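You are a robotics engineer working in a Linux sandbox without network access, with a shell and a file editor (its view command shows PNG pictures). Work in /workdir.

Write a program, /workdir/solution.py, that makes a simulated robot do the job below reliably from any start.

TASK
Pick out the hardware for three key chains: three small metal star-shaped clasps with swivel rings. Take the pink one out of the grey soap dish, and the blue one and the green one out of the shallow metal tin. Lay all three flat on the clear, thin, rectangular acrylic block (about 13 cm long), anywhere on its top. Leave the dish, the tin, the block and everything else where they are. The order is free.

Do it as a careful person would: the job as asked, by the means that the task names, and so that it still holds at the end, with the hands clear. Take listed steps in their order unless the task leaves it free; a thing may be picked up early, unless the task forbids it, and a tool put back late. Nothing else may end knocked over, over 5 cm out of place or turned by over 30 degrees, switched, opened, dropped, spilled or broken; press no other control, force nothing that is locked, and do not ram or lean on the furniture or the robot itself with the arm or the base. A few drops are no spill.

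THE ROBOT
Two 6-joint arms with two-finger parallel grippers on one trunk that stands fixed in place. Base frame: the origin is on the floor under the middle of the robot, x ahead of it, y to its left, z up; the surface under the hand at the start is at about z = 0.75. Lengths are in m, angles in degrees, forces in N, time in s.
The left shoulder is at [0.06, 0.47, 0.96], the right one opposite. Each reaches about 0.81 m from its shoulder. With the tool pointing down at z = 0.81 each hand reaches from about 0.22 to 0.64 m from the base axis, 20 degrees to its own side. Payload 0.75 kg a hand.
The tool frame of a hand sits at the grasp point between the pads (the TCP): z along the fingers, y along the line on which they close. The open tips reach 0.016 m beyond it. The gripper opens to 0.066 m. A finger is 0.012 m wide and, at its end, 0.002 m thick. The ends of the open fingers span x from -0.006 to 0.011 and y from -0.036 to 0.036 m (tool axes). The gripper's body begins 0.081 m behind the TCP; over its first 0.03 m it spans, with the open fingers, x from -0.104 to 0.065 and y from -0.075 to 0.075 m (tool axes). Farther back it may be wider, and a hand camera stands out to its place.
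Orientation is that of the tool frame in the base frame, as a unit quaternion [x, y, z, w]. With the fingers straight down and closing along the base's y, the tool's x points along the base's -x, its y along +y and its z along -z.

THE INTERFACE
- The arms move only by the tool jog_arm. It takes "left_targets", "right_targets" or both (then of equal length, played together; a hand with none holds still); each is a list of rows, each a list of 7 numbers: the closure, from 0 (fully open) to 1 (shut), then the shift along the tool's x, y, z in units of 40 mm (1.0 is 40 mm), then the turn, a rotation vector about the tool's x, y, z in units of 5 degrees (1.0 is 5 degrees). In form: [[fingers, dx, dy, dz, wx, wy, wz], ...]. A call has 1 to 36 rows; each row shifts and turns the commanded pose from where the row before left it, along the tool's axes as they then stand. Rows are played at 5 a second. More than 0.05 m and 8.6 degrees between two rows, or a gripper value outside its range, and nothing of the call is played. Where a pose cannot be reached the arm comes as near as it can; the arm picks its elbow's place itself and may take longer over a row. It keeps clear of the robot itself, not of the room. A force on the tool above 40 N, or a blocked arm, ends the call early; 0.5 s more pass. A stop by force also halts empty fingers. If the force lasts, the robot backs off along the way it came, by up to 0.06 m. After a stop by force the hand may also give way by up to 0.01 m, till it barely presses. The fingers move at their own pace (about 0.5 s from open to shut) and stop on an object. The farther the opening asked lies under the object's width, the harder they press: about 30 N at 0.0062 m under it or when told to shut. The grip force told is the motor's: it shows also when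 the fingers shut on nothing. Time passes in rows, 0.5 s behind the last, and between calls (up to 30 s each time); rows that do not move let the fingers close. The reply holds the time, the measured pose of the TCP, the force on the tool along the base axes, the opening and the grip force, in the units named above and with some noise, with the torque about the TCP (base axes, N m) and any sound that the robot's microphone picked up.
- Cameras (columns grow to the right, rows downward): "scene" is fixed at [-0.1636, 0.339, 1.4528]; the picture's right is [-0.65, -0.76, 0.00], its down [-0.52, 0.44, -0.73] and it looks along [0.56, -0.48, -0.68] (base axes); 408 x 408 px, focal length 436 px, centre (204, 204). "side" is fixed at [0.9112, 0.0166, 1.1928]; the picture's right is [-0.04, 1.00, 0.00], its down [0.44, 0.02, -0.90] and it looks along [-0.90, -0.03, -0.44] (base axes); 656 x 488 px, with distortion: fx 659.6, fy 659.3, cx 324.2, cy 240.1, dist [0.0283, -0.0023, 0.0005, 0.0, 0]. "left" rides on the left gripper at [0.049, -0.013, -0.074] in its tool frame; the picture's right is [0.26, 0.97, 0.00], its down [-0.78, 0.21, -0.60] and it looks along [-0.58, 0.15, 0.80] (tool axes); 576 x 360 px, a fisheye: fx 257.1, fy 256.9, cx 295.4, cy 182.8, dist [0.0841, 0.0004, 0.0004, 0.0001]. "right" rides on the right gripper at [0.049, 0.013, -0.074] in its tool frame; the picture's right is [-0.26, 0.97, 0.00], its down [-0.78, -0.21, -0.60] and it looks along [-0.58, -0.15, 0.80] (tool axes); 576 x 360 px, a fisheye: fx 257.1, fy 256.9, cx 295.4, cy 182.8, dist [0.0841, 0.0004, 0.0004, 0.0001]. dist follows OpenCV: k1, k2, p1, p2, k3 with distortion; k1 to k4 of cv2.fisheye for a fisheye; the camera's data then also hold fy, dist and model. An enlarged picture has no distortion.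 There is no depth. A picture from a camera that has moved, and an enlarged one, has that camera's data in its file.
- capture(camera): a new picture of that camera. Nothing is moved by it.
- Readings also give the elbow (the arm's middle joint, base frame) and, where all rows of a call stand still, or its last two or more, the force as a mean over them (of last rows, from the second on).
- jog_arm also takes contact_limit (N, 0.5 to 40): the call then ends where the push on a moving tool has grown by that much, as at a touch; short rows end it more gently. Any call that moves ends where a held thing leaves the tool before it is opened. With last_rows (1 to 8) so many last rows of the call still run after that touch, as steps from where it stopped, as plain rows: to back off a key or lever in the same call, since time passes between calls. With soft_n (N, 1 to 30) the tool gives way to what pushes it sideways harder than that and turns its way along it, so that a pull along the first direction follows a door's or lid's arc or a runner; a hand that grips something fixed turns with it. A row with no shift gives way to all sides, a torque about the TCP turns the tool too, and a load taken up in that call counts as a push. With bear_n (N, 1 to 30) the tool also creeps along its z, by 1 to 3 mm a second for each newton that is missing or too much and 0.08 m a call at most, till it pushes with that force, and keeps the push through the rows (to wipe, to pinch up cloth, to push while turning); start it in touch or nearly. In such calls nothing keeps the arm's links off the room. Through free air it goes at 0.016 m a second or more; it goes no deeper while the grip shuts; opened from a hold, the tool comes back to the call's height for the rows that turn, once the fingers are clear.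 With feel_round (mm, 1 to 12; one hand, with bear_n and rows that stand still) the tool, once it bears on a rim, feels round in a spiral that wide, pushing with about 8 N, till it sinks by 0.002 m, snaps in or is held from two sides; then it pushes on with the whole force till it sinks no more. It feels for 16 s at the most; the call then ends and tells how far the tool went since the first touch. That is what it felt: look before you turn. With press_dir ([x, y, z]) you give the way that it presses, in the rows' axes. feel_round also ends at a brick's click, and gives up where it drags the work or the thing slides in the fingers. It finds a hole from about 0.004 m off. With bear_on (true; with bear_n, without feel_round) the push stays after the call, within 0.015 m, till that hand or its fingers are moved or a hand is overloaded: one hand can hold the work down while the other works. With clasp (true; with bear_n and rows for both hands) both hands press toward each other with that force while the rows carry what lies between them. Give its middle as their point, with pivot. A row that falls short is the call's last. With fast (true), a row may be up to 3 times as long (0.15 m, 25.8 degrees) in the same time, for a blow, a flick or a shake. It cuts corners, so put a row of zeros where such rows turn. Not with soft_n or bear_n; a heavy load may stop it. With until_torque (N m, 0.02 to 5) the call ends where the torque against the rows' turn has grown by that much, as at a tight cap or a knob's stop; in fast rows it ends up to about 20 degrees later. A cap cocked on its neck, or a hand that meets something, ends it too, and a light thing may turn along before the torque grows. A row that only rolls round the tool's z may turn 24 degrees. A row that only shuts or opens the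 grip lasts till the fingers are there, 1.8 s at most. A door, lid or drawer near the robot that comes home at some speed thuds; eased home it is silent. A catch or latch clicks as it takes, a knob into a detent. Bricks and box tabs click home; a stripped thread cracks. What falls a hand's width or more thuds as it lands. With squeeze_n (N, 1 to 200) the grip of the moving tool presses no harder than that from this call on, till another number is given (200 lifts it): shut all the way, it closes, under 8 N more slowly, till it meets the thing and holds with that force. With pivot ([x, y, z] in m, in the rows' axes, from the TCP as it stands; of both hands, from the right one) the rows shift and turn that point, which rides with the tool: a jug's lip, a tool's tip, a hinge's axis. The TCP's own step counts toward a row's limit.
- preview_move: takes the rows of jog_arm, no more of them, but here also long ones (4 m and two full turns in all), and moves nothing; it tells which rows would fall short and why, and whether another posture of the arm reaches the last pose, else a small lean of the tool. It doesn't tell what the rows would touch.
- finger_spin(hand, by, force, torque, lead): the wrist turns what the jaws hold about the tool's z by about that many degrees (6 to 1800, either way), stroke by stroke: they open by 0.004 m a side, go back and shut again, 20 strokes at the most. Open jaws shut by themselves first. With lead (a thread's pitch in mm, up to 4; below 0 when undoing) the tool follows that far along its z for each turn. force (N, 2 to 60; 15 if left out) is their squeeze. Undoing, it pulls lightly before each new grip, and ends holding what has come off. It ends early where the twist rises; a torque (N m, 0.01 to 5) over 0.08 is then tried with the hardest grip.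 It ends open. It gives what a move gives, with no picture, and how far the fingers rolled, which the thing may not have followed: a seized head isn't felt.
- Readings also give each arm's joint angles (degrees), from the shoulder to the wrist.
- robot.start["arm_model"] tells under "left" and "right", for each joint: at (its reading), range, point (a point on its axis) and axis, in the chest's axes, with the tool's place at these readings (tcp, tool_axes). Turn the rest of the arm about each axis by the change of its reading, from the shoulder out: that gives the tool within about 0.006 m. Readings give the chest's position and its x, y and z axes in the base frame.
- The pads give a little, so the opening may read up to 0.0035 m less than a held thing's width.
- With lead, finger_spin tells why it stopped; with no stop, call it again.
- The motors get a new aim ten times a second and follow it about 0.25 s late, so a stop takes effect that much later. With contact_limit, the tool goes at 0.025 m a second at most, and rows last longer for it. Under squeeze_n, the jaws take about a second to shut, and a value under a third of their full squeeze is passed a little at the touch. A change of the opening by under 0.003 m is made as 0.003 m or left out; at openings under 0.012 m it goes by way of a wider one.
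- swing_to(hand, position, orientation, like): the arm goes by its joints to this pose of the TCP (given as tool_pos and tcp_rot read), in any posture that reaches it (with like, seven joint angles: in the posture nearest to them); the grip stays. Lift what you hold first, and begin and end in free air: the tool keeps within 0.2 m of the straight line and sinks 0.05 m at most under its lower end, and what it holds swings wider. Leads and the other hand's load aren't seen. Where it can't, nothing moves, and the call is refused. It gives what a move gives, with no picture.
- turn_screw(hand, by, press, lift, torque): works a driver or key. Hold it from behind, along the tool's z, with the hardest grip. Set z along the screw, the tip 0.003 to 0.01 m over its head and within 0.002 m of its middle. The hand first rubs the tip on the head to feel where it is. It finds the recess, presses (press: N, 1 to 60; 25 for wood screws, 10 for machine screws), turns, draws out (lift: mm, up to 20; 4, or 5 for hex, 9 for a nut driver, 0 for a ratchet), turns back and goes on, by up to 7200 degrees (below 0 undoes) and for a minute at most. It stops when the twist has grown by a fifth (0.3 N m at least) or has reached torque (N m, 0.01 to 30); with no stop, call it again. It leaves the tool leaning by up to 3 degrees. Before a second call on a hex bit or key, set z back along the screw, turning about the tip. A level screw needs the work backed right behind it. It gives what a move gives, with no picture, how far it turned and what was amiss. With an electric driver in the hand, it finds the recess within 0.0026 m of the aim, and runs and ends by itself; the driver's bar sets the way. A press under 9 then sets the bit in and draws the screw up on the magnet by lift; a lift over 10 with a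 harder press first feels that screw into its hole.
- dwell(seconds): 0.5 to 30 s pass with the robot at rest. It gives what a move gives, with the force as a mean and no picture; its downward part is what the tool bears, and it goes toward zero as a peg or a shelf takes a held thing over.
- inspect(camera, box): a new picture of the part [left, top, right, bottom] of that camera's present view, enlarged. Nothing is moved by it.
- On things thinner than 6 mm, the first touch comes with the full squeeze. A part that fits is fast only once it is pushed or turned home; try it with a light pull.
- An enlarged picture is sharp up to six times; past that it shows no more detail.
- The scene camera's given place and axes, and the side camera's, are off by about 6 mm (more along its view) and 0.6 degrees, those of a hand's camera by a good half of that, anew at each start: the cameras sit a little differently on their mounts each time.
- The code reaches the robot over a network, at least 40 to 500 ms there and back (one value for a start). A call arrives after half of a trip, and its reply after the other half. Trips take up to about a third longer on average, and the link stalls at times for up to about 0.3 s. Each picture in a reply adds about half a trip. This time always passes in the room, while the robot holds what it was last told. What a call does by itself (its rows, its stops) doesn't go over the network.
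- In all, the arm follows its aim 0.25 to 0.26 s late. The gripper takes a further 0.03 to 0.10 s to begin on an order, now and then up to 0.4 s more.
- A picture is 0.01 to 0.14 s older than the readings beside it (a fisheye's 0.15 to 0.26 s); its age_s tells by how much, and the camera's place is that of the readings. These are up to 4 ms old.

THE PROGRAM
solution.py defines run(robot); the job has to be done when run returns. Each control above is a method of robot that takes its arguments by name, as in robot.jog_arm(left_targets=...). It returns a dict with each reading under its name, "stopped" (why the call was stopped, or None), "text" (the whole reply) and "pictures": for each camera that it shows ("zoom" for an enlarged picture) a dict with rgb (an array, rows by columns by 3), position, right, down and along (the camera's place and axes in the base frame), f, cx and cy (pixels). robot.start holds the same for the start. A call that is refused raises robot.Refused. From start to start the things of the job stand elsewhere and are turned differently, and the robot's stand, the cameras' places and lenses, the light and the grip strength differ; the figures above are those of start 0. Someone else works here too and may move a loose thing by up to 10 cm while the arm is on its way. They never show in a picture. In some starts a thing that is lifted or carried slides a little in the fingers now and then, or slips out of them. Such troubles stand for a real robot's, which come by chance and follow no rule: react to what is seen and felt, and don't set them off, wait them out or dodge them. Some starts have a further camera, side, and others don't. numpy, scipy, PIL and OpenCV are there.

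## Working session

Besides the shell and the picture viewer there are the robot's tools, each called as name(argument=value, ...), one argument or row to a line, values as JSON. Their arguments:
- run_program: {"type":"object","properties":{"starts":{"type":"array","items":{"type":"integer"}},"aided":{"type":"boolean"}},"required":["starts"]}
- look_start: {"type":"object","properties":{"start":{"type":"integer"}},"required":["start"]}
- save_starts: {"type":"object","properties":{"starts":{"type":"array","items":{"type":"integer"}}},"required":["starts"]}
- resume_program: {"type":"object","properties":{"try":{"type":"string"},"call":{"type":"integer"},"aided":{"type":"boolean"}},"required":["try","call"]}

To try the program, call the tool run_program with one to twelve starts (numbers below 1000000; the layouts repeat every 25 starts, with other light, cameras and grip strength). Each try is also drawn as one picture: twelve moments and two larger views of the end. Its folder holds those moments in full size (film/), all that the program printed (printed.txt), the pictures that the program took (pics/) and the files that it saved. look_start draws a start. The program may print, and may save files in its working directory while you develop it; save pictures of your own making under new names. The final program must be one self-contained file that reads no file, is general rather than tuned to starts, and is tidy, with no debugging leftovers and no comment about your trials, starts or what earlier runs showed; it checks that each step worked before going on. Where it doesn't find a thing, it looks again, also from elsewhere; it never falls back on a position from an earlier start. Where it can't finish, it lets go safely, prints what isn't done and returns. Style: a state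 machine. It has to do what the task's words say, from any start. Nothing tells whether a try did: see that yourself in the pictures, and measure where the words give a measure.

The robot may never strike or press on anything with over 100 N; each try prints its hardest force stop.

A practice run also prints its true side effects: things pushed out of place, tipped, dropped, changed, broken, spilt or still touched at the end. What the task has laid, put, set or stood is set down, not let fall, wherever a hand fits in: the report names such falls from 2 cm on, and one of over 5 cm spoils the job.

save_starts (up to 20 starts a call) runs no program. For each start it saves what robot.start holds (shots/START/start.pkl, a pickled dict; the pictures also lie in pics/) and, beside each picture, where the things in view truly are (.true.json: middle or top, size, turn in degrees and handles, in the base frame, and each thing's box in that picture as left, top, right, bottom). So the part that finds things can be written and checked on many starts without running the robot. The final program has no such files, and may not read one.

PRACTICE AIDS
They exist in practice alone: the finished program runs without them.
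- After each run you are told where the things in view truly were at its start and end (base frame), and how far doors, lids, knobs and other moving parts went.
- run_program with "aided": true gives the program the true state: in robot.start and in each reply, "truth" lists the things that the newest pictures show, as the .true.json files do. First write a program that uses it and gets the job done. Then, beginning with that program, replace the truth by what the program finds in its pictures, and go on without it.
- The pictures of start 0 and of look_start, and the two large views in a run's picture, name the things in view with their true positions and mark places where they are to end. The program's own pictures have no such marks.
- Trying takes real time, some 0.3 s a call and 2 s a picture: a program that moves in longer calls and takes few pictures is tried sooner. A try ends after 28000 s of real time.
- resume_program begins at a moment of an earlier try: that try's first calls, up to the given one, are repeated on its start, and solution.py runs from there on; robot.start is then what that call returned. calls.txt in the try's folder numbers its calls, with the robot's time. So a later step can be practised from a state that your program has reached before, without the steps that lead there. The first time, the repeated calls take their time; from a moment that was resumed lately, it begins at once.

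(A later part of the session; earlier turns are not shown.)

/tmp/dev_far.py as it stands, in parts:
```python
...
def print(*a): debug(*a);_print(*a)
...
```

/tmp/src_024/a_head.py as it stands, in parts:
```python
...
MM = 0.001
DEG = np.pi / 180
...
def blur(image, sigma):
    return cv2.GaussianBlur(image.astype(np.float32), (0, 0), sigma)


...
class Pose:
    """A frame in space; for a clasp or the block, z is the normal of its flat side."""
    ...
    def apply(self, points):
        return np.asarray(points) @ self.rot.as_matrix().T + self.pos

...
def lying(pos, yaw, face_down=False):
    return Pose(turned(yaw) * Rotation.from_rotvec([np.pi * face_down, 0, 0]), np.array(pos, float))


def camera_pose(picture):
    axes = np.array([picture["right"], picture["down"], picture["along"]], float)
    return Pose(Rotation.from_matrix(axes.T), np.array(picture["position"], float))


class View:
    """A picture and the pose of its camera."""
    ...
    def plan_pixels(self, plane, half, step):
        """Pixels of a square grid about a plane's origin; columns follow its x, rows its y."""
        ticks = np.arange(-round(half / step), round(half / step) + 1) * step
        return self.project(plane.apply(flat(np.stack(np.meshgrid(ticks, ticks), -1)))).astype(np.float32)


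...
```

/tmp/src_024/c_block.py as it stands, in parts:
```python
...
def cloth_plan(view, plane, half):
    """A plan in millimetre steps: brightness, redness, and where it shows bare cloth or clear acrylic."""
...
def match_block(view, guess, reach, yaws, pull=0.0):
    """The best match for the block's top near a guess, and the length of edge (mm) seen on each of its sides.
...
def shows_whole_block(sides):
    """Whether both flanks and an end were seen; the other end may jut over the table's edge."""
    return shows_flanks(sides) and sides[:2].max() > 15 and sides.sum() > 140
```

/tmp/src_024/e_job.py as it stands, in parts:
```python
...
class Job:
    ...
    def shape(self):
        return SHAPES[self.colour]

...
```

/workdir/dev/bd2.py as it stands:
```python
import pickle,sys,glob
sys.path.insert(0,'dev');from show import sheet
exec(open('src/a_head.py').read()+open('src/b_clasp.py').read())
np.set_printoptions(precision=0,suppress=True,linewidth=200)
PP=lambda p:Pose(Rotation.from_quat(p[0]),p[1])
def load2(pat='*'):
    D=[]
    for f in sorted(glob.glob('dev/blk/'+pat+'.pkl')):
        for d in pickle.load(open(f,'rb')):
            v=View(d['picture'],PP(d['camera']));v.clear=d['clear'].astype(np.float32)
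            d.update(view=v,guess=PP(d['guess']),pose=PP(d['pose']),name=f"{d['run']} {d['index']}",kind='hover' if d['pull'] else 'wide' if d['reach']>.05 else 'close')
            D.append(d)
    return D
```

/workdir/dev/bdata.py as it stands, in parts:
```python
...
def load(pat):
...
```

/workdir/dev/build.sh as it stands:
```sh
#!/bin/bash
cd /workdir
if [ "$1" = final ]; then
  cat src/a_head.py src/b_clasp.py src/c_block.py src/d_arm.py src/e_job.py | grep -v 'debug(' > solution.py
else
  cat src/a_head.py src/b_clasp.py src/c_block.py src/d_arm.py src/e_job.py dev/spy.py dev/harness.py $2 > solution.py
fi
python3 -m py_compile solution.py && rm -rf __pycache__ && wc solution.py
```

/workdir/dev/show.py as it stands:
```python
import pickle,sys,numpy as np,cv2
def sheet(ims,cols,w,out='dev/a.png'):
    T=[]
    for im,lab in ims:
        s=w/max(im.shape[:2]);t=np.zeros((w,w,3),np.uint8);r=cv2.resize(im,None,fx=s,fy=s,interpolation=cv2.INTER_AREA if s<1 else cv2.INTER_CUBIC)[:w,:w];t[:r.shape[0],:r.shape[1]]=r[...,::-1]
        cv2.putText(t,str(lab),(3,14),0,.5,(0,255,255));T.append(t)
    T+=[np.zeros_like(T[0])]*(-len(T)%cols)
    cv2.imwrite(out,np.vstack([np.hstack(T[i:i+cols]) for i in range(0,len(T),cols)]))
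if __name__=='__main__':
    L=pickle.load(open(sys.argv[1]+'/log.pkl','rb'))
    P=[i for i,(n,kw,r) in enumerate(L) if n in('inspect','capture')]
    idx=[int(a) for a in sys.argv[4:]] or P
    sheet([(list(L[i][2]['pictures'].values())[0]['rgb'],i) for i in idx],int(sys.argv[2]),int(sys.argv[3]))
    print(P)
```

```bash
cd /workdir; ls runs/024_start200/pics | grep png | tr '\n' ' ' | cut -c1-2500; echo; ls runs/024_start203/pics | grep png | tr '\n' ' '| cut -c1-2500; echo; head -5 runs/024_start200/calls.txt | cut -c1-300
```

```text
000_left.png 000_right.png 000_scene.png 000_side.png 005_zoom.png 007_zoom.png 010_zoom.png 014_zoom.png 016_zoom.png 018_zoom.png 021_zoom.png 023_zoom.png 027_zoom.png 031_zoom.png 033_zoom.png 036_zoom.png 038_zoom.png 040_zoom.png 044_zoom.png 047_zoom.png 048_zoom.png 052_zoom.png 054_zoom.png 057_zoom.png 059_zoom.png 061_zoom.png 073_zoom.png 086_zoom.png 091_zoom.png 107_zoom.png 127_zoom.png 128_zoom.png 130_zoom.png 133_zoom.png 134_zoom.png 138_zoom.png 140_zoom.png 142_zoom.png 144_zoom.png 147_zoom.png 151_zoom.png 161_zoom.png 165_zoom.png 180_zoom.png 195_zoom.png 196_zoom.png 199_zoom.png 202_zoom.png 206_zoom.png 208_zoom.png 210_zoom.png 212_zoom.png 214_zoom.png 218_zoom.png 219_zoom.png 222_zoom.png 224_zoom.png 227_zoom.png 229_zoom.png 231_zoom.png 235_zoom.png 243_zoom.png 247_zoom.png 258_zoom.png 288_zoom.png 290_zoom.png 291_zoom.png 294_zoom.png 297_zoom.png 299_zoom.png 301_zoom.png 303_zoom.png 310_zoom.png 322_zoom.png 326_zoom.png 337_zoom.png 340_zoom.png 356_zoom.png 358_zoom.png 360_zoom.png 362_zoom.png 365_zoom.png 367_zoom.png 368_zoom.png 370_zoom.png 372_zoom.png 374_zoom.png 377_zoom.png 379_zoom.png 381_zoom.png 383_zoom.png 385_zoom.png 388_zoom.png 390_zoom.png 391_zoom.png 

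000_left.png 000_right.png 000_scene.png 000_side.png 005_zoom.png 007_zoom.png 010_zoom.png 014_zoom.png 016_zoom.png 018_zoom.png 021_zoom.png 023_zoom.png 027_zoom.png 029_zoom.png 030_zoom.png 035_zoom.png 037_zoom.png 039_zoom.png 042_zoom.png 044_zoom.png 048_zoom.png 057_zoom.png 062_zoom.png 075_zoom.png 096_zoom.png 097_zoom.png 100_zoom.png 102_zoom.png 103_zoom.png 107_zoom.png 109_zoom.png 112_zoom.png 114_zoom.png 116_zoom.png 120_zoom.png 122_zoom.png 123_zoom.png 127_zoom.png 129_zoom.png 131_zoom.png 134_zoom.png 136_zoom.png 139_zoom.png 147_zoom.png 151_zoom.png 161_zoom.png 180_zoom.png 181_zoom.png 184_zoom.png 187_zoom.png 191_zoom.png 193_zoom.png 195_zoom.png 197_zoom.png 199_zoom.png 203_zoom.png 204_zoom.png 207_zoom.png 210_zoom.png 212_zoom.png 214_zoom.png 216_zoom.png 219_zoom.png 228_zoom.png 232_zoom.png 248_zoom.png 250_zoom.png 252_zoom.png 253_zoom.png 257_zoom.png 259_zoom.png 261_zoom.png 263_zoom.png 265_zoom.png 269_zoom.png 276_zoom.png 281_zoom.png 291_zoom.png 303_zoom.png 312_zoom.png 322_zoom.png 324_zoom.png 325_zoom.png 329_zoom.png 331_zoom.png 333_zoom.png 335_zoom.png 337_zoom.png 341_zoom.png 346_zoom.png 351_zoom.png 353_zoom.png 354_zoom.png 357_zoom.png 359_zoom.png 362_zoom.png 364_zoom.png 366_zoom.png 369_zoom.png 373_zoom.png 377_zoom.png 380_zoom.png 381_zoom.png 384_zoom.png 386_zoom.png 388_zoom.png 390_zoom.png 392_zoom.png 396_zoom.png 400_zoom.png 405_zoom.png 407_zoom.png 408_zoom.png 411_zoom.png 413_zoom.png 415_zoom.png 417_zoom.png 419_zoom.png 424_zoom.png 428_zoom.png 432_zoom.png 434_zoom.png 436_zoom.png 437_zoom.png 441_zoom.png 443_zoom.png 445_zoom.png 447_zoom.png 449_zoom.png 452_zoom.png 457_zoom.png 468_zoom.png 470_zoom.png 471_zoom.png 474_zoom.png 476_zoom.png 478_zoom.png 480_zoom.png 482_zoom.png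 486_zoom.png 490_zoom.png 494_zoom.png 496_zoom.png 497_zoom.png 500_zoom.png 502_zoom.png 504_zoom.png 506_zoom.png 508_zoom.png 513_zoom.png 517_zoom.png 521_zoom.png 523_zoom.png 524_zoom.png 527_zoom.png 529_zoom.png 531_zoom.png 533_zoom.png 535_zoom.png 540_zoom.png 547_zoom.png 551_zoom.png 558_zoom.png 576_zoom.png 577_zoom.png 

1 3.1 s jog_arm
2 6.0 s jog_arm
3 7.3 s jog_arm
4 7.5 s inspect
5 9.1 s jog_arm
```

```bash
cd /workdir; cat > dev/ps.py <<'E'
import sys,cv2,numpy as np
sys.path.insert(0,'dev')
from show import sheet
d=sys.argv[1]
sheet([(cv2.imread(f'{d}/pics/{int(i):03d}_zoom.png')[...,::-1],i) for i in sys.argv[4:]],int(sys.argv[2]),int(sys.argv[3]))
E
python3 dev/ps.py runs/024_start200 4 440 258 288 290 291 340 356 358 360 362 365 367 368; cp dev/a.png dev/b.png;  python3 dev/ps.py runs/024_start203 5 360 232 250 265 276 291 322 337 346 369 377 400 428 457 490 517 540 547 551 558 577
```

```text
(no output)
```

View /workdir/dev/b.png

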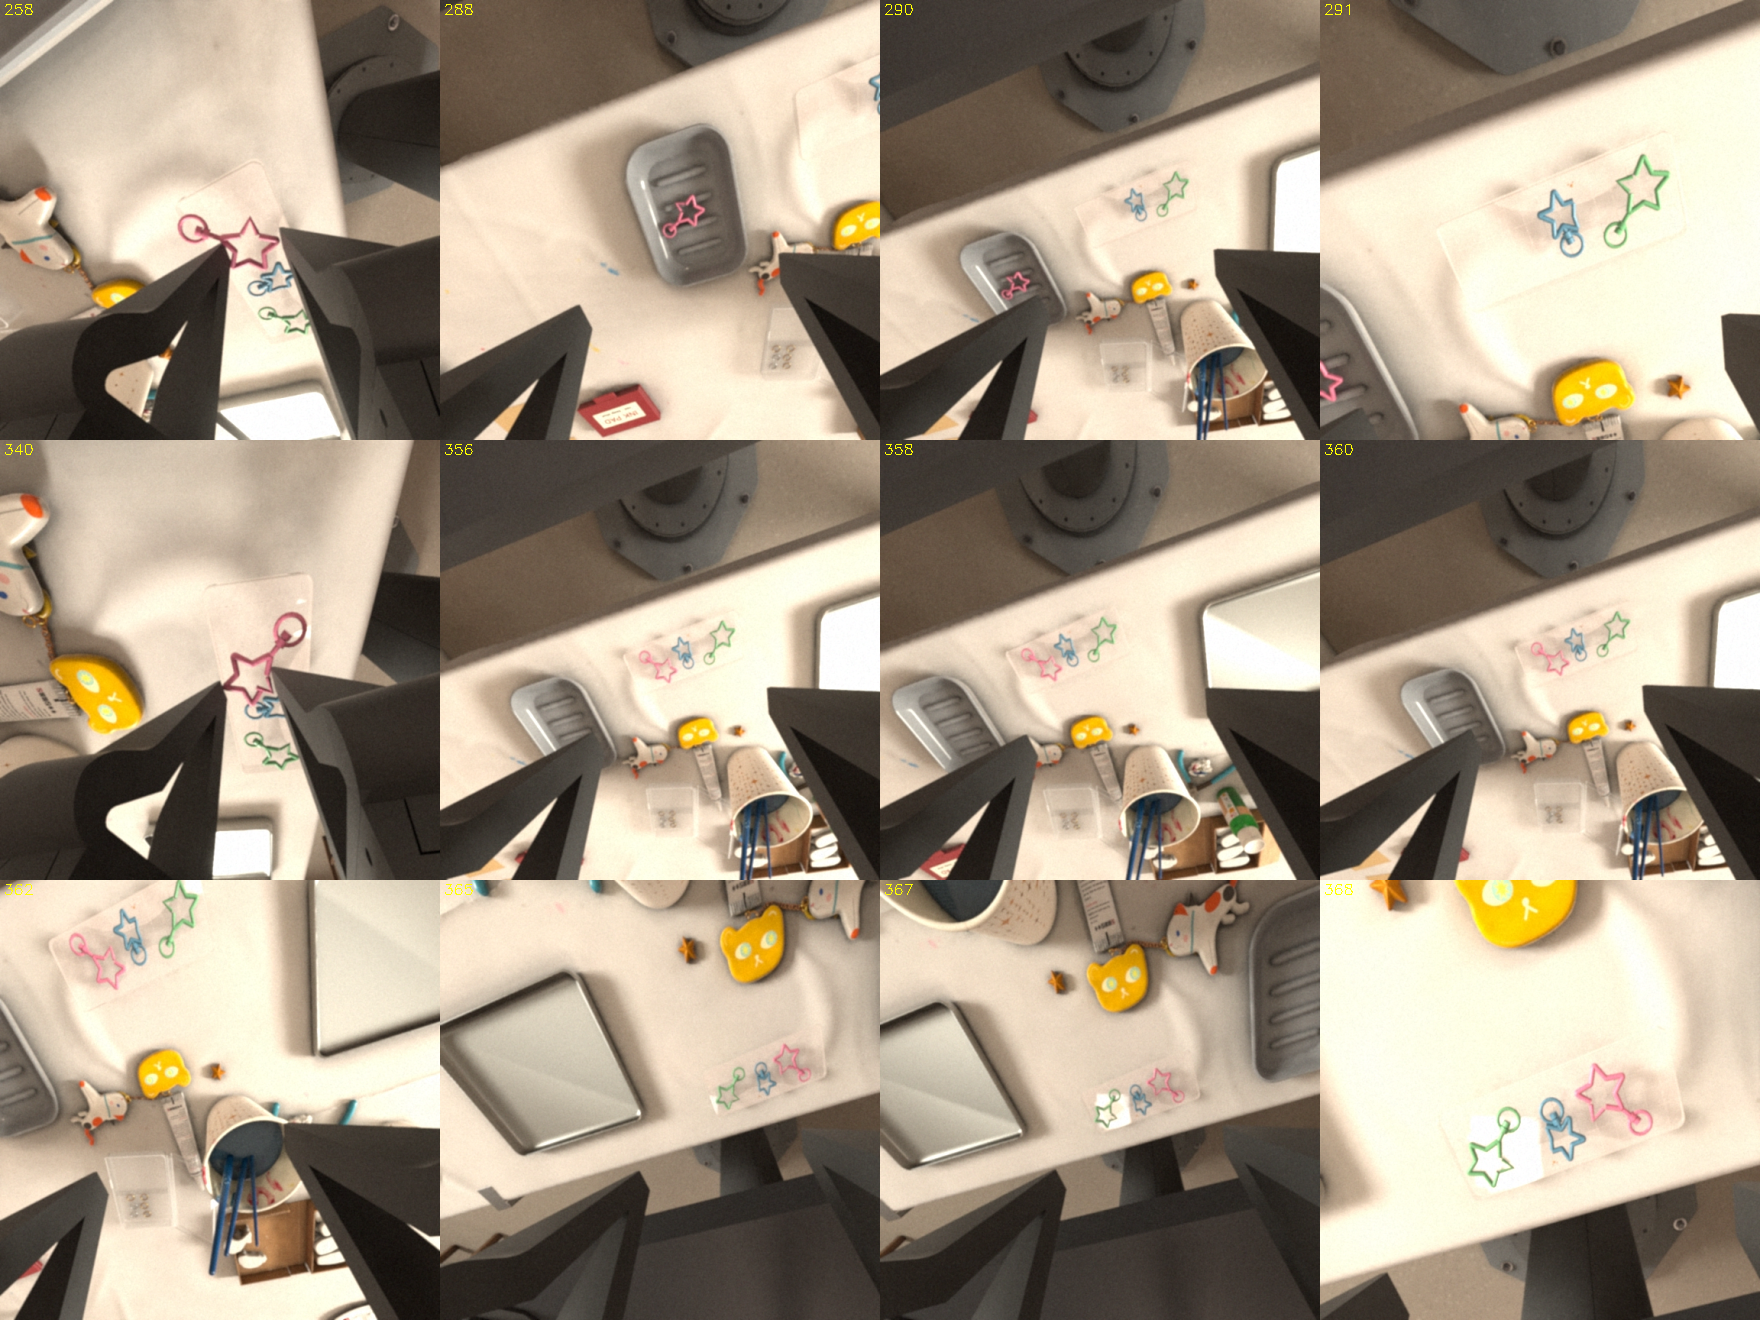

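View /workdir/dev/a.png

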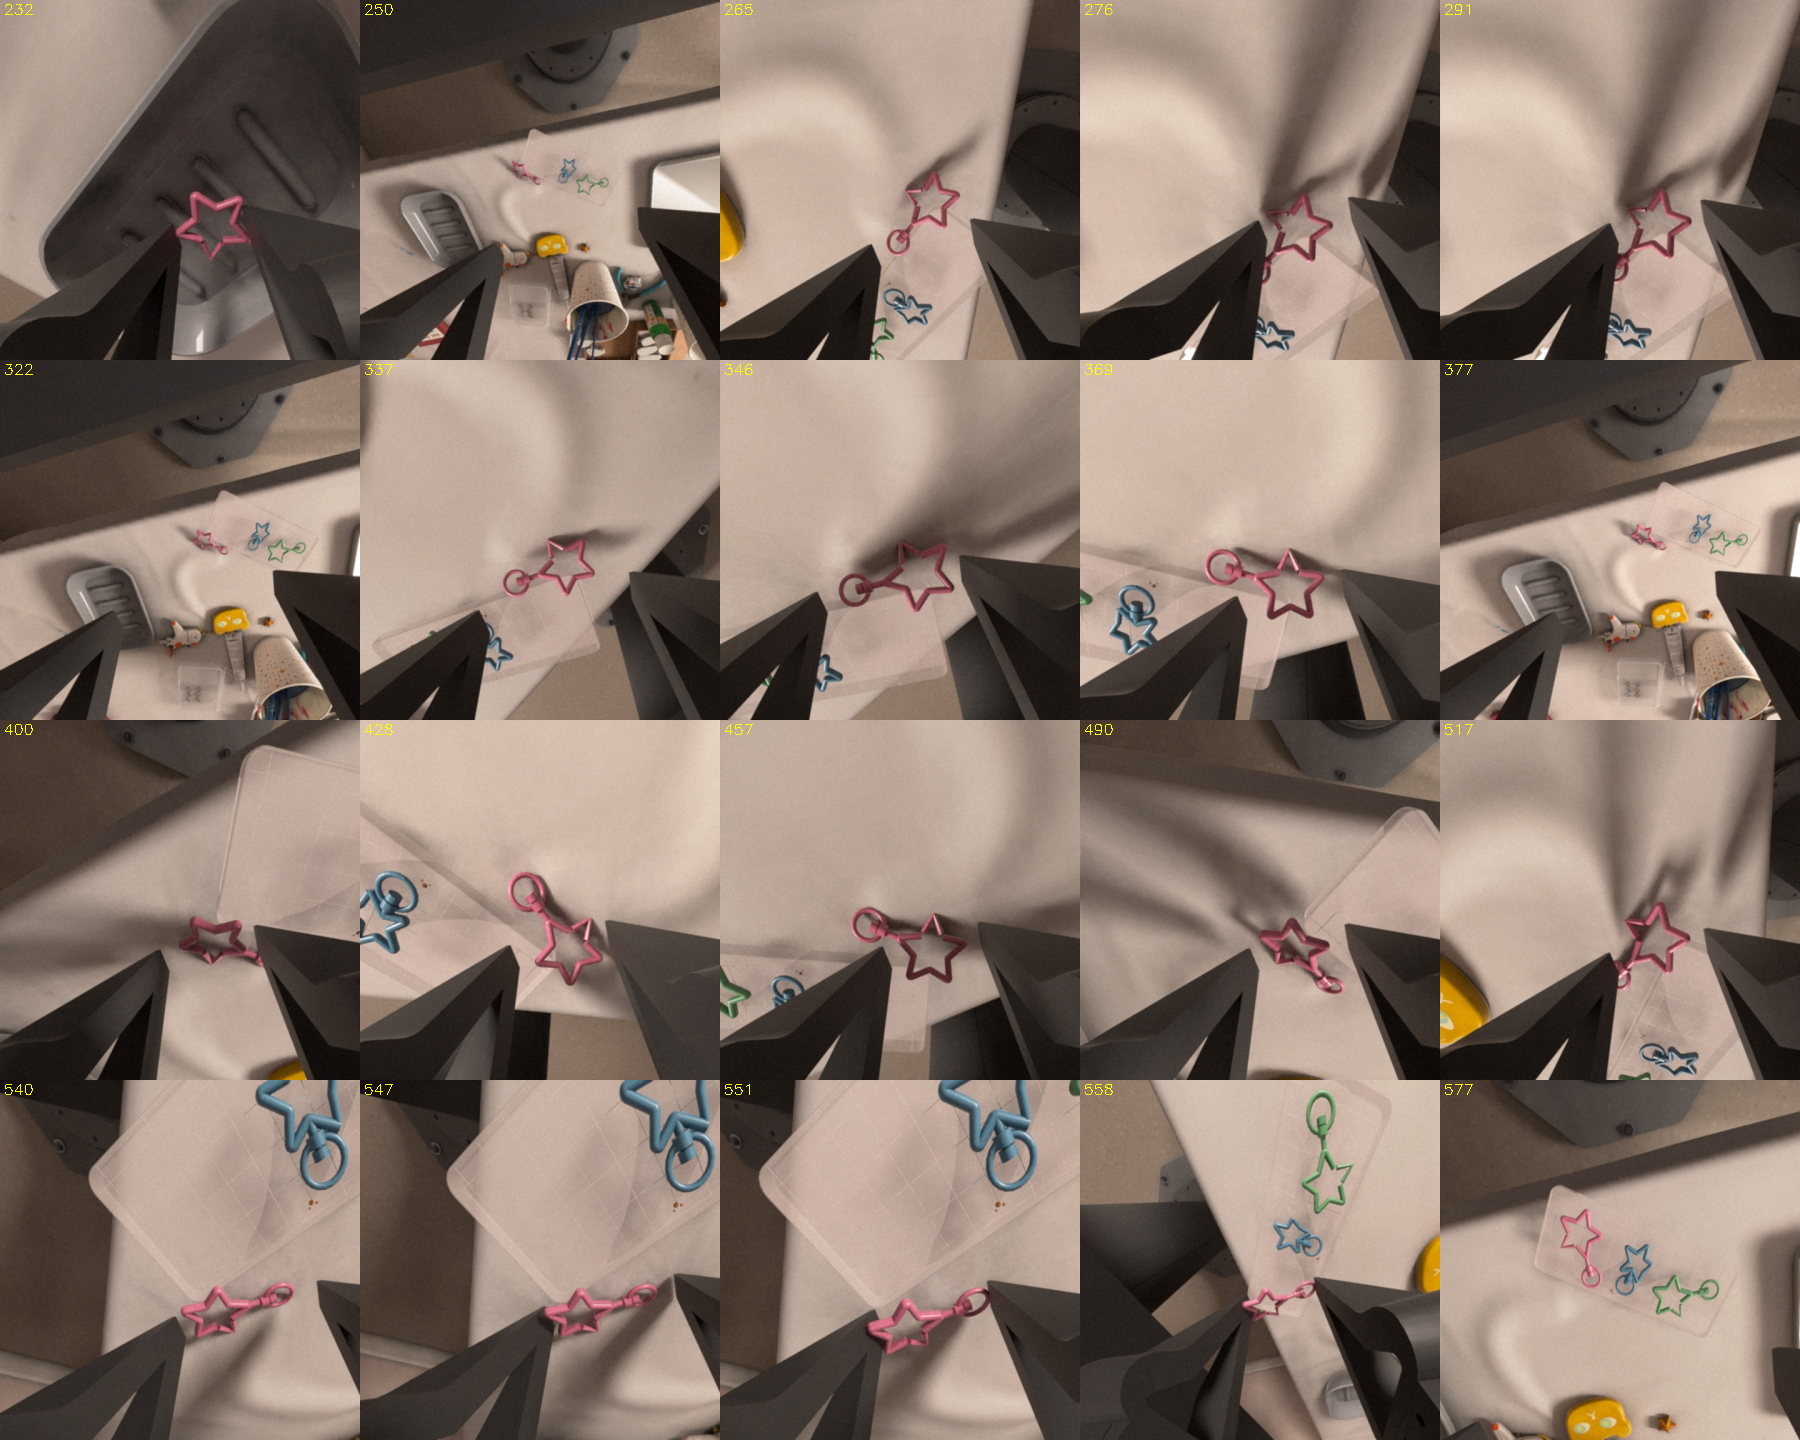

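```bash
cd /workdir; cp solution.py /tmp/final_024.py; dev/build.sh; cat dev/expo.py | head -40; ls dev/blk | head -5; ls dev/blk | wc -l; cat dev/tb4.py | head -60
```

```text
 1142  6377 54057 solution.py
import pickle,glob,numpy as np,cv2,sys
sys.path.insert(0,'dev');from show import sheet
R=[]
for f in glob.glob('shots/*/start.pkl'):
    s=pickle.load(open(f,'rb'));n=int(f.split('/')[1])
    for side in('left','right'):
        im=s['pictures'][side]['rgb'];c=im[60:330,100:476].astype(np.float32);g=c.mean(2)
        m=(g>np.percentile(g,65))&(g<=np.percentile(g,92));col=np.median(c[m],0)
        noise=np.median(np.abs((g-cv2.GaussianBlur(g,(0,0),1))[m]))
        R.append(dict(n=n,side=side,level=col.mean(),col=col,sat=(c.max(2)>=252).mean(),noise=noise/col.mean()*100,rg=np.log(col[0]/col[1]),bg=np.log(col[2]/col[1]),im=im))
ims=[]
for k,sg in(('level',1),('level',-1),('sat',-1),('noise',-1),('rg',1),('rg',-1),('bg',1),('bg',-1)):
    T=sorted(R,key=lambda r:sg*r[k])[:6];print(k,sg,[(r['n'],r['side'][0],round(float(r[k]),2)) for r in T])
    ims+=[(r['im'][:,108:468],f"{k} {r['n']}{r['side'][0]}") for r in T[:2]]
print([(r['n'],r['side'][0],round(float(r['level'])),round(float(r['sat']),2),round(float(r['noise']),2)) for r in R if r['n'] in(4,8)])
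sheet(ims,4,300)
011_start0.pkl
011_start10.pkl
011_start3.pkl
011_start4.pkl
011_start5.pkl
17
import sys
exec(open('dev/bd2.py').read()+open('src/c_block.py').read())
cv2.setNumThreads(1)
variant=sys.argv[1]
W1,W2,EE=map(float,variant.split(','));EE=int(EE)
_cp=cloth_plan;BLANK=[None]
def cloth_plan(view,plane,half):
    p=_cp(view,plane,half)
    if BLANK[0] is not None:
        t=np.arange(len(p))-len(p)//2;g=BLANK[0].inv().apply(plane.apply(flat(np.stack(np.meshgrid(t,t),-1))*MM))
        p[...,2]*=~np.all(np.abs(g[...,:2])<BLOCK_HALF+.006,-1)
    return p
D=load2();T=[];F=[];H=[]
for k,d in enumerate(D):
    weak=d['sides'].sum()<230
    if d['kind']=='wide' and (weak or k%5==0):
        b,s=match_block(d['view'],d['pose'],.03,np.arange(-9,10,3)*DEG)
        T.append((s.sum(),s,d['name'],(b.pos[:2]-d['pose'].pos[:2])*1000))
    if d['kind']=='wide' and k%5==1:
        BLANK[0]=d['pose'];b,s=match_block(d['view'],d['guess'],.12,np.arange(-90,90,3)*DEG);BLANK[0]=None
        F.append((s.sum(),s,d['name'],(b.pos[:2]-d['pose'].pos[:2])*1000))
    if d['kind']=='hover':
        b,s=match_block(d['view'],d['guess'],d['reach'],d['yaws'],d['pull'])
        H.append((s.sum(),s,d['name'],(b.pos[:2]-d['pose'].pos[:2])*1000))
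print('==',variant,len(T),len(F),'moved',[(t[2],t[3]) for t in T+H if np.linalg.norm(t[3])>3])
for t in sorted(T,key=lambda t:t[0])[:4]: print(' T',round(t[0]),*t[1:])
print(' min flank',sorted(round(t[1][2:].min()) for t in T)[:5],'min end',sorted(round(t[1][:2].max()) for t in T)[:5],'hover',sorted(round(t[0]) for t in H)[:5])
sc=lambda s:1.5*s[:2].sum()+W1*s[2:].max()+W2*s[2:].min()
print(' Tscore',sorted(round(sc(t[1])) for t in T)[:12])
for t in sorted(F,key=lambda t:-sc(t[1]))[:6]: print(' F',round(sc(t[1])),*t[1:])
```

run_program(
  starts=[200,203],
  aided=true,
)

```text
start 200: the program ran to its end; ended at 337 s after 249 calls; force stops 0; side effects: none; picture: runs/025_start200/film.png
truly, at the start (base frame, m): star key clasp middle [0.338, -0.219, 0.761], turned -95.0 degrees; acrylic block top [0.301, -0.06, 0.759], turned -87.0 degrees; star key clasp middle [0.371, 0.146, 0.756], turned -90.0 degrees; star key clasp middle [0.37, 0.196, 0.756], turned -90.0 degrees; thick paintbrush middle [0.481, -0.033, 0.845], turned 124.0 degrees; clay cat charm middle [0.41, -0.14, 0.757], turned -90.0 degrees; pink clasp gate middle [0.33, -0.226, 0.762], turned to -0.0 degrees (shut 0.0, open 28.0); soap dish middle [0.34, -0.22, 0.762], turned 0.0 degrees; pink swivel ring middle [0.348, -0.242, 0.761], turned to 2.8 degrees (shut 0.0, open 360.0); yellow swivel ring middle [0.405, -0.117, 0.752], turned to -0.0 degrees (shut -100.0, open 100.0); medium paintbrush middle [0.487, -0.018, 0.832], turned 127.0 degrees; bear key charm middle [0.396, -0.067, 0.754], turned -90.0 degrees; case snap tab middle [0.52, -0.052, 0.817], turned to -0.0 degrees (shut 0.0, open 25.0); thin paintbrush middle [0.485, -0.007, 0.826], turned 154.0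 degrees; paper rinse cup middle [0.469, -0.009, 0.806], turned -90.0 degrees; acrylic block middle [0.301, -0.06, 0.754], turned -87.0 degrees
truly, at the end (base frame, m): star key clasp middle [0.298, -0.088, 0.761], turned -74.0 degrees; acrylic block top [0.3, -0.057, 0.759], turned -86.0 degrees; star key clasp middle [0.292, -0.059, 0.761], turned -161.0 degrees; star key clasp middle [0.292, -0.015, 0.761], turned -86.0 degrees; unpainted bear middle [0.321, 0.41, 0.754], turned -75.0 degrees; unpainted bear middle [0.301, 0.48, 0.754], turned -110.0 degrees; unpainted heart middle [0.384, 0.45, 0.754], turned -80.0 degrees; soap dish middle [0.336, -0.217, 0.762], turned 0.0 degrees; unpainted heart middle [0.399, 0.515, 0.754], turned -125.0 degrees; acrylic clay roller middle [0.36, 0.593, 0.762], turned -87.0 degrees; silicone clay shaper middle [0.51, 0.455, 0.753], turned 7.0 degrees; small baking tin middle [0.367, 0.164, 0.757], turned -90.0 degrees; varnish brush middle [0.54, 0.41, 0.754], turned -10.0 degrees; ink pad lid middle [0.568, -0.39, 0.763], turned to -0.0 degrees (shut 0.0, open 170.0); clay cat charm middle [0.41, -0.14, 0.757], turned -90.0 degrees; ink pad middle [0.57, -0.39, 0.755], turned -82.0 degrees
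truly, parts that move: pink clasp gate turns from 0 (shut) to 28 (open) degrees: -0 at the start, -0 to -0 on the way, -0 at the end; pink swivel ring turns from 0 (shut) to 360 (open) degrees: 2.8 at the start, 2.8 to 2.8 on the way, 2.8 at the end; yellow swivel ring turns from -100 (shut) to 100 (open) degrees: -0 at the start, -0 to -0 on the way, -0 at the end; case snap tab turns from 0 (shut) to 25 (open) degrees: -0 at the start, -0 to -0 on the way, -0 at the end; green clasp gate turns from 0 (shut) to 28 (open) degrees: -0 at the start, -0 to -0 on the way, -0 at the end; green swivel ring turns from 0 (shut) to 360 (open) degrees: 0 at the start, 0 to 0 on the way, -0 at the end; blue clasp gate turns from 0 (shut) to 28 (open) degrees: -0 at the start, -0 to -0 on the way, -0 at the end; blue swivel ring turns from 0 (shut) to 360 (open) degrees: -0 at the start, -0 to 0.2 on the way, 0.2 at the end
search, blue clasp: the clasp is not where it was
All three clasps lie on the block.

start 203: the program ran to its end; ended at 312 s after 255 calls; force stops 0; side effects: none; picture: runs/025_start203/film.png
truly, at the start (base frame, m): star key clasp middle [0.338, -0.219, 0.761], turned -95.0 degrees; acrylic block top [0.29, -0.023, 0.759], turned 56.0 degrees; star key clasp middle [0.371, 0.146, 0.756], turned -90.0 degrees; star key clasp middle [0.37, 0.196, 0.756], turned -90.0 degrees; thick paintbrush middle [0.481, -0.033, 0.845], turned 124.0 degrees; green clasp gate middle [0.363, 0.187, 0.756], turned to -0.0 degrees (shut 0.0, open 28.0); green swivel ring middle [0.383, 0.173, 0.756], turned to 0.0 degrees (shut 0.0, open 360.0); soap dish middle [0.34, -0.22, 0.762], turned 0.0 degrees; blue swivel ring middle [0.377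, 0.158, 0.756], turned to -0.0 degrees (shut 0.0, open 360.0); clay cat charm middle [0.41, -0.14, 0.757], turned -90.0 degrees; blue clasp gate middle [0.365, 0.151, 0.756], turned to -0.0 degrees (shut 0.0, open 28.0); small baking tin middle [0.37, 0.17, 0.757], turned -90.0 degrees; pink swivel ring middle [0.348, -0.242, 0.761], turned to 2.8 degrees (shut 0.0, open 360.0); yellow swivel ring middle [0.405, -0.117, 0.752], turned to -0.0 degrees (shut -100.0, open 100.0); medium paintbrush middle [0.487, -0.017, 0.832], turned 127.0 degrees; bear key charm middle [0.396, -0.067, 0.754], turned -90.0 degrees
truly, at the end (base frame, m): star key clasp middle [0.267, -0.049, 0.761], turned -15.0 degrees; acrylic block top [0.293, -0.018, 0.759], turned 56.0 degrees; star key clasp middle [0.288, -0.017, 0.761], turned -174.0 degrees; star key clasp middle [0.304, 0.012, 0.761], turned -20.0 degrees; unpainted bear middle [0.321, 0.41, 0.754], turned -75.0 degrees; unpainted bear middle [0.301, 0.48, 0.754], turned -110.0 degrees; unpainted heart middle [0.384, 0.45, 0.754], turned -80.0 degrees; soap dish middle [0.341, -0.217, 0.762], turned -1.0 degrees; unpainted heart middle [0.399, 0.516, 0.754], turned -125.0 degrees; acrylic clay roller middle [0.36, 0.593, 0.762], turned -87.0 degrees; silicone clay shaper middle [0.51, 0.455, 0.753], turned 7.0 degrees; small baking tin middle [0.368, 0.167, 0.757], turned -91.0 degrees; varnish brush middle [0.54, 0.41, 0.754], turned -10.0 degrees; clay cat charm middle [0.41, -0.14, 0.757], turned -90.0 degrees; charm clasp middle [0.407, -0.137, 0.752], turned to 0.0 degrees (shut 0.0, open 360.0); ink pad lid middle [0.568, -0.39, 0.763], turned to -0.0 degrees (shut 0.0, open 170.0)
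truly, parts that move: green clasp gate turns from 0 (shut) to 28 (open) degrees: -0 at the start, -0 to 0.5 on the way, -0 at the end; green swivel ring turns from 0 (shut) to 360 (open) degrees: 0 at the start, -0.1 to 0 on the way, -0.1 at the end; blue swivel ring turns from 0 (shut) to 360 (open) degrees: -0 at the start, -0 to -0 on the way, 0 at the end; blue clasp gate turns from 0 (shut) to 28 (open) degrees: -0 at the start, -0 to 3.7 on the way, -0 at the end; pink swivel ring turns from 0 (shut) to 360 (open) degrees: 2.8 at the start, 2.8 to 2.9 on the way, 2.9 at the end; yellow swivel ring turns from -100 (shut) to 100 (open) degrees: -0 at the start, -0 to -0 on the way, -0 at the end; pink clasp gate turns from 0 (shut) to 28 (open) degrees: -0 at the start, -0 to -0 on the way, -0 at the end; pliers handle turns from 0 (shut) to 34 (open) degrees: -0 at the start, -0 to -0 on the way, -0 at the end
seat, green clasp: the clasp is not where it was
All three clasps lie on the block.
```

```bash
cd /workdir; grep -E "wide|hover|laid" runs/025_start200/debug.txt; python3 - <<'E'
import cv2,numpy as np,json
for i in (47,48,127,128,218,219,258,288,290,291,340,356,358,360,362,365,367,368,390,391):
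    im=cv2.imread(f'runs/024_start200/pics/{i:03d}_zoom.png')[...,::-1];g=im.mean(2)
    print(i,im.shape,'mean',round(g.mean()),'pcts',np.percentile(g,[5,25,50,75,95,99]).round(),'sat',[(round((im[...,c]>=254).mean(),2)) for c in range(3)])
print(open('runs/024_start200/pics/368_zoom.json').read())
E
```

```text
[36]   wide [300. -54. 759.] -90 [ 36.  36. 151. 122.]
[38]   wide [300. -54. 759.] -87 [ 31.  45. 136. 138.]
[92]   hover [ 63.  35.  52. 178.] [ 0. -1.] 0 []
[108]   wide [298. -51. 759.] -90 [ 35.  47. 119. 152.]
[109]   laid blue 0.97 [-0.8 -8.7] edge 4.8 clear 100.0
[113]   wide [298. -50. 759.] -90 [ 35.  35. 121. 147.]
[114]   laid blue 0.97 [-0.1 -9.3] edge 4.2 clear 100.0
[154]   hover [ 60.  25. 126.  47.] [ 1.1 -3. ] 1 [[-0.3, -2.7]]
[157]   hover [ 62.  25. 117.  45.] [0.9 2. ] 0 [[-0.7, -1.6]]
[172]   wide [296.7 -48.3 759. ] -87 [ 43.  44. 121. 143.]
[173]   laid blue 0.97 [-0.2 -8. ] edge 5.5 clear 100.0
[173]   laid green 0.98 [-41.5  -4.2] edge 6.9 clear 9.8
[192]   wide [296.5 -66.4 759. ] -84 [ 24.  28.  93. 145.]
[193]   laid blue 0.97 [-2.8 -8.6] edge 5.0 clear 100.0
[193]   laid green 0.98 [-44.1  -5. ] edge 4.4 clear 9.6
[228]   hover [23. 40. 33. 60.] [1.4 7.1] -1 [[1.4, -2.0], [1.9, -0.7]]
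[232]   hover [23. 43. 46. 71.] [-1.1  0.9] 1 [[1.4, -1.0], [2.7, 1.0]]
[247]   wide [297.3 -68.1 759. ] -84 [ 17.   1. 112.  90.]
[248]   laid blue 0.97 [-2.4 -8.5] edge 5.1 clear 100.0
[248]   laid green 0.97 [-43.5  -4.1] edge 5.0 clear 9.4
[248]   laid pink 0.98 [29.7 -3.6] edge 5.6 clear 8.1
47 (576, 576, 3) mean 101 pcts [ 23.  56.  77. 164. 190. 211.] sat [np.float64(0.0), np.float64(0.0), np.float64(0.0)]
48 (576, 576, 3) mean 120 pcts [ 46.  63. 150. 160. 167. 169.] sat [np.float64(0.0), np.float64(0.0), np.float64(0.0)]
127 (576, 576, 3) mean 92 pcts [ 19.  50.  66. 147. 178. 199.] sat [np.float64(0.0), np.float64(0.0), np.float64(0.0)]
128 (576, 576, 3) mean 117 pcts [ 42.  61. 144. 161. 168. 171.] sat [np.float64(0.0), np.float64(0.0), np.float64(0.0)]
218 (576, 576, 3) mean 127 pcts [ 40.  61. 110. 204. 234. 254.] sat [np.float64(0.06), np.float64(0.02), np.float64(0.01)]
219 (576, 576, 3) mean 162 pcts [ 70.  87. 191. 216. 228. 233.] sat [np.float64(0.02), np.float64(0.0), np.float64(0.0)]
258 (576, 576, 3) mean 138 pcts [ 31.  56. 152. 210. 244. 255.] sat [np.float64(0.08), np.float64(0.03), np.float64(0.01)]
288 (576, 576, 3) mean 157 pcts [ 49.  85. 181. 226. 239. 244.] sat [np.float64(0.15), np.float64(0.01), np.float64(0.0)]
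290 (576, 576, 3) mean 133 pcts [ 41.  64. 116. 214. 240. 255.] sat [np.float64(0.11), np.float64(0.02), np.float64(0.01)]
291 (576, 576, 3) mean 186 pcts [ 82. 105. 225. 244. 249. 251.] sat [np.float64(0.35), np.float64(0.18), np.float64(0.0)]
340 (576, 576, 3) mean 139 pcts [ 29.  54. 160. 207. 238. 253.] sat [np.float64(0.08), np.float64(0.02), np.float64(0.01)]
356 (576, 576, 3) mean 139 pcts [ 43.  67. 124. 225. 248. 255.] sat [np.float64(0.17), np.float64(0.08), np.float64(0.02)]
358 (576, 576, 3) mean 138 pcts [ 39.  69. 125. 217. 243. 254.] sat [np.float64(0.14), np.float64(0.03), np.float64(0.01)]
360 (576, 576, 3) mean 134 pcts [ 38.  63. 118. 215. 242. 254.] sat [np.float64(0.13), np.float64(0.02), np.float64(0.01)]
362 (576, 576, 3) mean 173 pcts [ 30. 107. 208. 236. 247. 250.] sat [np.float64(0.23), np.float64(0.07), np.float64(0.0)]
365 (576, 576, 3) mean 141 pcts [ 35.  63. 152. 209. 231. 236.] sat [np.float64(0.04), np.float64(0.0), np.float64(0.0)]
367 (576, 576, 3) mean 123 pcts [ 34.  58. 118. 191. 220. 228.] sat [np.float64(0.01), np.float64(0.0), np.float64(0.0)]
368 (576, 576, 3) mean 198 pcts [ 48. 156. 234. 246. 250. 254.] sat [np.float64(0.4), np.float64(0.25), np.float64(0.01)]
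390 (576, 576, 3) mean 131 pcts [ 42.  63. 115. 209. 239. 255.] sat [np.float64(0.1), np.float64(0.02), np.float64(0.02)]
391 (576, 576, 3) mean 173 pcts [ 74.  95. 203. 230. 239. 243.] sat [np.float64(0.19), np.float64(0.0), np.float64(0.0)]
{"position": [0.3722, -0.0862, 1.0477], "right": [-0.3606, -0.9327, 0.0052], "down": [-0.7164, 0.2805, 0.6389], "along": [-0.5974, 0.2267, -0.7693], "f": 681.8, "cx": 330.0, "cy": 615.7, "age_s": 0.229}
```

```bash
cd /workdir; cat > dev/gain.py <<'E'
import pickle,glob,numpy as np,cv2,sys
for d in sorted(sum((glob.glob(a) for a in sys.argv[1:]),[])):
    L=pickle.load(open(d+'/log.pkl','rb'));out=[]
    for i in range(1,len(L)):
        if L[i][0]=='inspect' and L[i-1][0]=='inspect' and L[i][1]['camera']==L[i-1][1]['camera']:
            a,b=L[i-1][2]['pictures']['zoom'],L[i][2]['pictures']['zoom']
            s=a['f']/b['f'];M=np.array([[s,0,a['cx']-s*b['cx']],[0,s,a['cy']-s*b['cy']]])
            w=cv2.warpAffine(a['rgb'],M,b['rgb'].shape[1::-1],flags=cv2.WARP_INVERSE_MAP|cv2.INTER_LINEAR).astype(float)
            m=(w[...,2]>30)&(b['rgb'][...,2]<235)
            r=np.median(b['rgb'][...,2][m]/w[...,2][m])
            out.append(f"{L[i][1]['camera'][0]}{i}:{r:.2f}({a['rgb'].mean():.0f},{np.percentile(a['rgb'].mean(2),98):.0f}>{b['rgb'].mean():.0f},{np.percentile(b['rgb'].mean(2),98):.0f})")
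    print(d[5:],*out)
E
python3 dev/gain.py 'runs/025*' 'runs/019*'
```

```text
019_start100 l25:1.01(113,228>156,221) l82:1.09(109,224>160,232) l87:1.04(105,212>149,212) l146:0.98(110,225>145,212) r166:0.94(105,210>132,191) r216:1.12(104,210>155,220)
019_start154 l25:0.94(99,201>129,197) l77:1.03(94,196>135,219) l82:0.90(106,214>132,206) l154:1.03(96,196>136,223) r174:1.08(81,168>120,181) r231:0.97(88,176>115,170)
019_start157 l25:0.88(123,255>150,204) l84:1.02(115,254>159,223) l89:0.88(122,255>147,201) l145:0.99(115,254>154,213) r165:1.07(100,209>148,215) r218:1.05(106,224>152,220)
019_start159 l23:1.09(100,186>147,227) l88:0.86(111,224>127,228) l93:1.00(98,197>131,224) l160:1.02(94,189>126,218) r180:0.93(86,175>110,163) r252:0.96(86,178>113,171)
019_start160 l39:1.09(104,217>155,222) l93:1.03(107,230>152,223) l98:1.04(108,223>153,220) l156:1.04(104,222>147,217) r176:1.07(121,226>163,230) r227:1.04(122,234>159,229)
019_start55 l27:1.05(82,181>115,175) l86:1.15(75,168>115,177) l91:1.09(76,167>110,166) l155:0.99(84,186>110,170) r175:0.92(95,199>110,178) r228:1.08(78,169>108,181)
019_start58 l35:0.98(103,203>130,193) l89:1.02(106,215>140,213) l94:1.01(114,223>149,217) l151:1.06(101,206>138,211) r171:1.15(89,177>148,204) r243:0.96(93,192>130,186)
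019_start82 l25:1.07(90,216>131,182) l71:0.99(97,238>128,180) l76:0.92(103,244>127,177) l132:0.99(94,222>124,172) r152:1.01(79,162>108,160) r218:1.11(83,171>123,177)
025_start200 l39:0.88(101,205>120,168) l109:1.11(86,180>127,184) l114:1.05(91,186>128,181) l173:0.99(92,193>122,178) r193:1.04(128,248>173,243) r248:1.00(134,252>174,243)
025_start203 l25:1.11(99,195>147,247) l93:1.15(100,201>153,254) l98:1.00(103,202>138,235) l115:0.93(106,209>131,208) l167:0.90(106,212>128,225) r189:0.99(107,210>140,195) r254:1.02(103,203>142,204)
```

```bash
cd /workdir; grep -E "grip|fingers" runs/025_start200/debug.txt; cat dev/bd2.py; cat dev/bdata.py | head -50
```

```text
[4] fingers left [ 2.6 -0.4 -5. ] 0.84 0
[6] fingers right [ 3.8 -1.2 -1.4] 0.78 0
[61] grip blue skew [ 2.6 -3.  -2.9] yaw -170 miss [-1.9 -3.   0.3] True
[76] grip blue skew [ 2.6 -3.  -2.9] yaw -169 miss [1.3 1.3 0.2] True
[137] grip green skew [ 2.9 -2.9 -2.7] yaw -114 miss [-0.7 -0.1 -1.5] True
[214] grip pink skew [-1.5 -1.9  7. ] yaw 61 miss [-0.2  0.3 -0. ] True
import pickle,sys,glob
sys.path.insert(0,'dev');from show import sheet
exec(open('src/a_head.py').read()+open('src/b_clasp.py').read())
np.set_printoptions(precision=0,suppress=True,linewidth=200)
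PP=lambda p:Pose(Rotation.from_quat(p[0]),p[1])
def load2(pat='*'):
    D=[]
    for f in sorted(glob.glob('dev/blk/'+pat+'.pkl')):
        for d in pickle.load(open(f,'rb')):
            v=View(d['picture'],PP(d['camera']));v.clear=d['clear'].astype(np.float32)
            d.update(view=v,guess=PP(d['guess']),pose=PP(d['pose']),name=f"{d['run']} {d['index']}",kind='hover' if d['pull'] else 'wide' if d['reach']>.05 else 'close')
            D.append(d)
    return D
import pickle,sys,glob
sys.path.insert(0,'dev');from show import sheet
exec(open('src/a_head.py').read()+open('src/b_clasp.py').read())
def load(pat):
    D=[]
    for run in sorted(glob.glob(pat)):
        L=pickle.load(open(run+'/log.pkl','rb'))
        for n,kw,r in L:
            if n=='note' and kw['tag']=='block':
                v=View(L[kw['index']][2]['pictures']['zoom'],Pose(Rotation.from_quat(kw['cam'][0]),kw['cam'][1]))
                D.append(dict(kw,view=v,name=f"{run[5:]} {kw['index']}",true=lying([*kw['true'][:2],.759],kw['true'][2])))
    return D
if __name__=='__main__':
    D=load('runs/008*');ims=[]
    for k in(0,1,4,9,10,11,15,18):
        d=D[k];v=d['view'];px=v.plan_pixels(d['true'],.09,.0005)
        l=np.log(blur(v.rgb,.8)+10);o=cv2.remap(l,px,None,cv2.INTER_LINEAR)
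        c=o[...,0]-o[...,1];c=blur(c,2);c-=np.median(c);y=o.mean(2);hp=y-blur(y,4)
        g=lambda a,s:cv2.cvtColor(np.clip(128+a*s,0,255).astype(np.uint8),cv2.COLOR_GRAY2RGB)
        ims+=[(g(c,4000),d['name']),(g(hp,4000),'')]
    sheet(ims,4,390)
```

```bash
cd /workdir; cat > dev/over.py <<'E'
import json
exec(open('dev/bd2.py').read()+open('src/c_block.py').read())
def pic(d,i,skew):
    p=json.load(open(f'{d}/pics/{i:03d}_zoom.json'));p['rgb']=cv2.imread(f'{d}/pics/{i:03d}_zoom.png')[...,::-1].copy()
    c=camera_pose(p);R=Rotation.from_rotvec(np.array(skew)*DEG);tcp=c.pos+[0,0,-.074]
    return View(p,Pose(R*c.rot,tcp+R.apply(c.pos-tcp)))
V={i:pic('runs/024_start200',i,[-1.5,-1.9,7]) for i in(218,219,290,291,356,358,360,362,365,367,368,390,391)}
if __name__=='__main__':
  ims=[]
  for i,v in V.items():
    g=lying([.297,-.066,.759],0)
    b,s=match_block(v,g,.04,np.arange(-96,-70,3)*DEG);print(i,b.pos*1000,round(b.yaw/DEG),s,shows_whole_block(s))
    if i in(219,356,360,368):
        P=cloth_plan(v,g,.09);gray=lambda a,k:cv2.cvtColor(np.clip(128+a*k,0,255).astype(np.uint8),cv2.COLOR_GRAY2RGB)
        l=cv2.remap(np.log(blur(v.rgb,.8)+10),v.plan_pixels(g,.09,MM),None,cv2.INTER_LINEAR)
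        med=lambda a:a-np.median(a[P[...,2]>0])
        ims+=[(gray(P[...,0]-blur(P[...,0],4),4000),i),(gray(med(blur(P[...,1],1)),3000),'r-g'),(gray(med(blur(l[...,2]-l[...,1],1)),3000),'b-g'),(gray(P[...,2]-.5,250),'bare')]
  sheet(ims,4,330)
E
python3 dev/over.py
```

```text
218 [299. -63. 759.] -84 [ 27.  27. 112. 134.] True
219 [299. -63. 759.] -84 [ 51.  56. 147. 154.] True
290 [298. -62. 759.] -84 [ 15.  -0. 113. 108.] False
291 [297. -59. 759.] -84 [  6.  18.  37. 144.] True
356 [298. -61. 759.] -84 [ 12.   6.  29. 126.] False
358 [302. -62. 759.] -84 [-12.  29. 112.  80.] True
360 [300. -62. 759.] -84 [11.  8. 57. 82.] False
362 [299. -66. 759.] -84 [ 12.  44.  71. 114.] True
365 [302. -68. 759.] -84 [ 15.  30. 121. 105.] True
367 [300. -69. 759.] -84 [ 30.  38.  75. 108.] True
368 [301. -70. 759.] -84 [ 51.   5.   1. 126.] False
390 [301. -62. 759.] -84 [17.  9. 93. 88.] True
391 [301. -62. 759.] -84 [ 46.   9. 129. 119.] True
```

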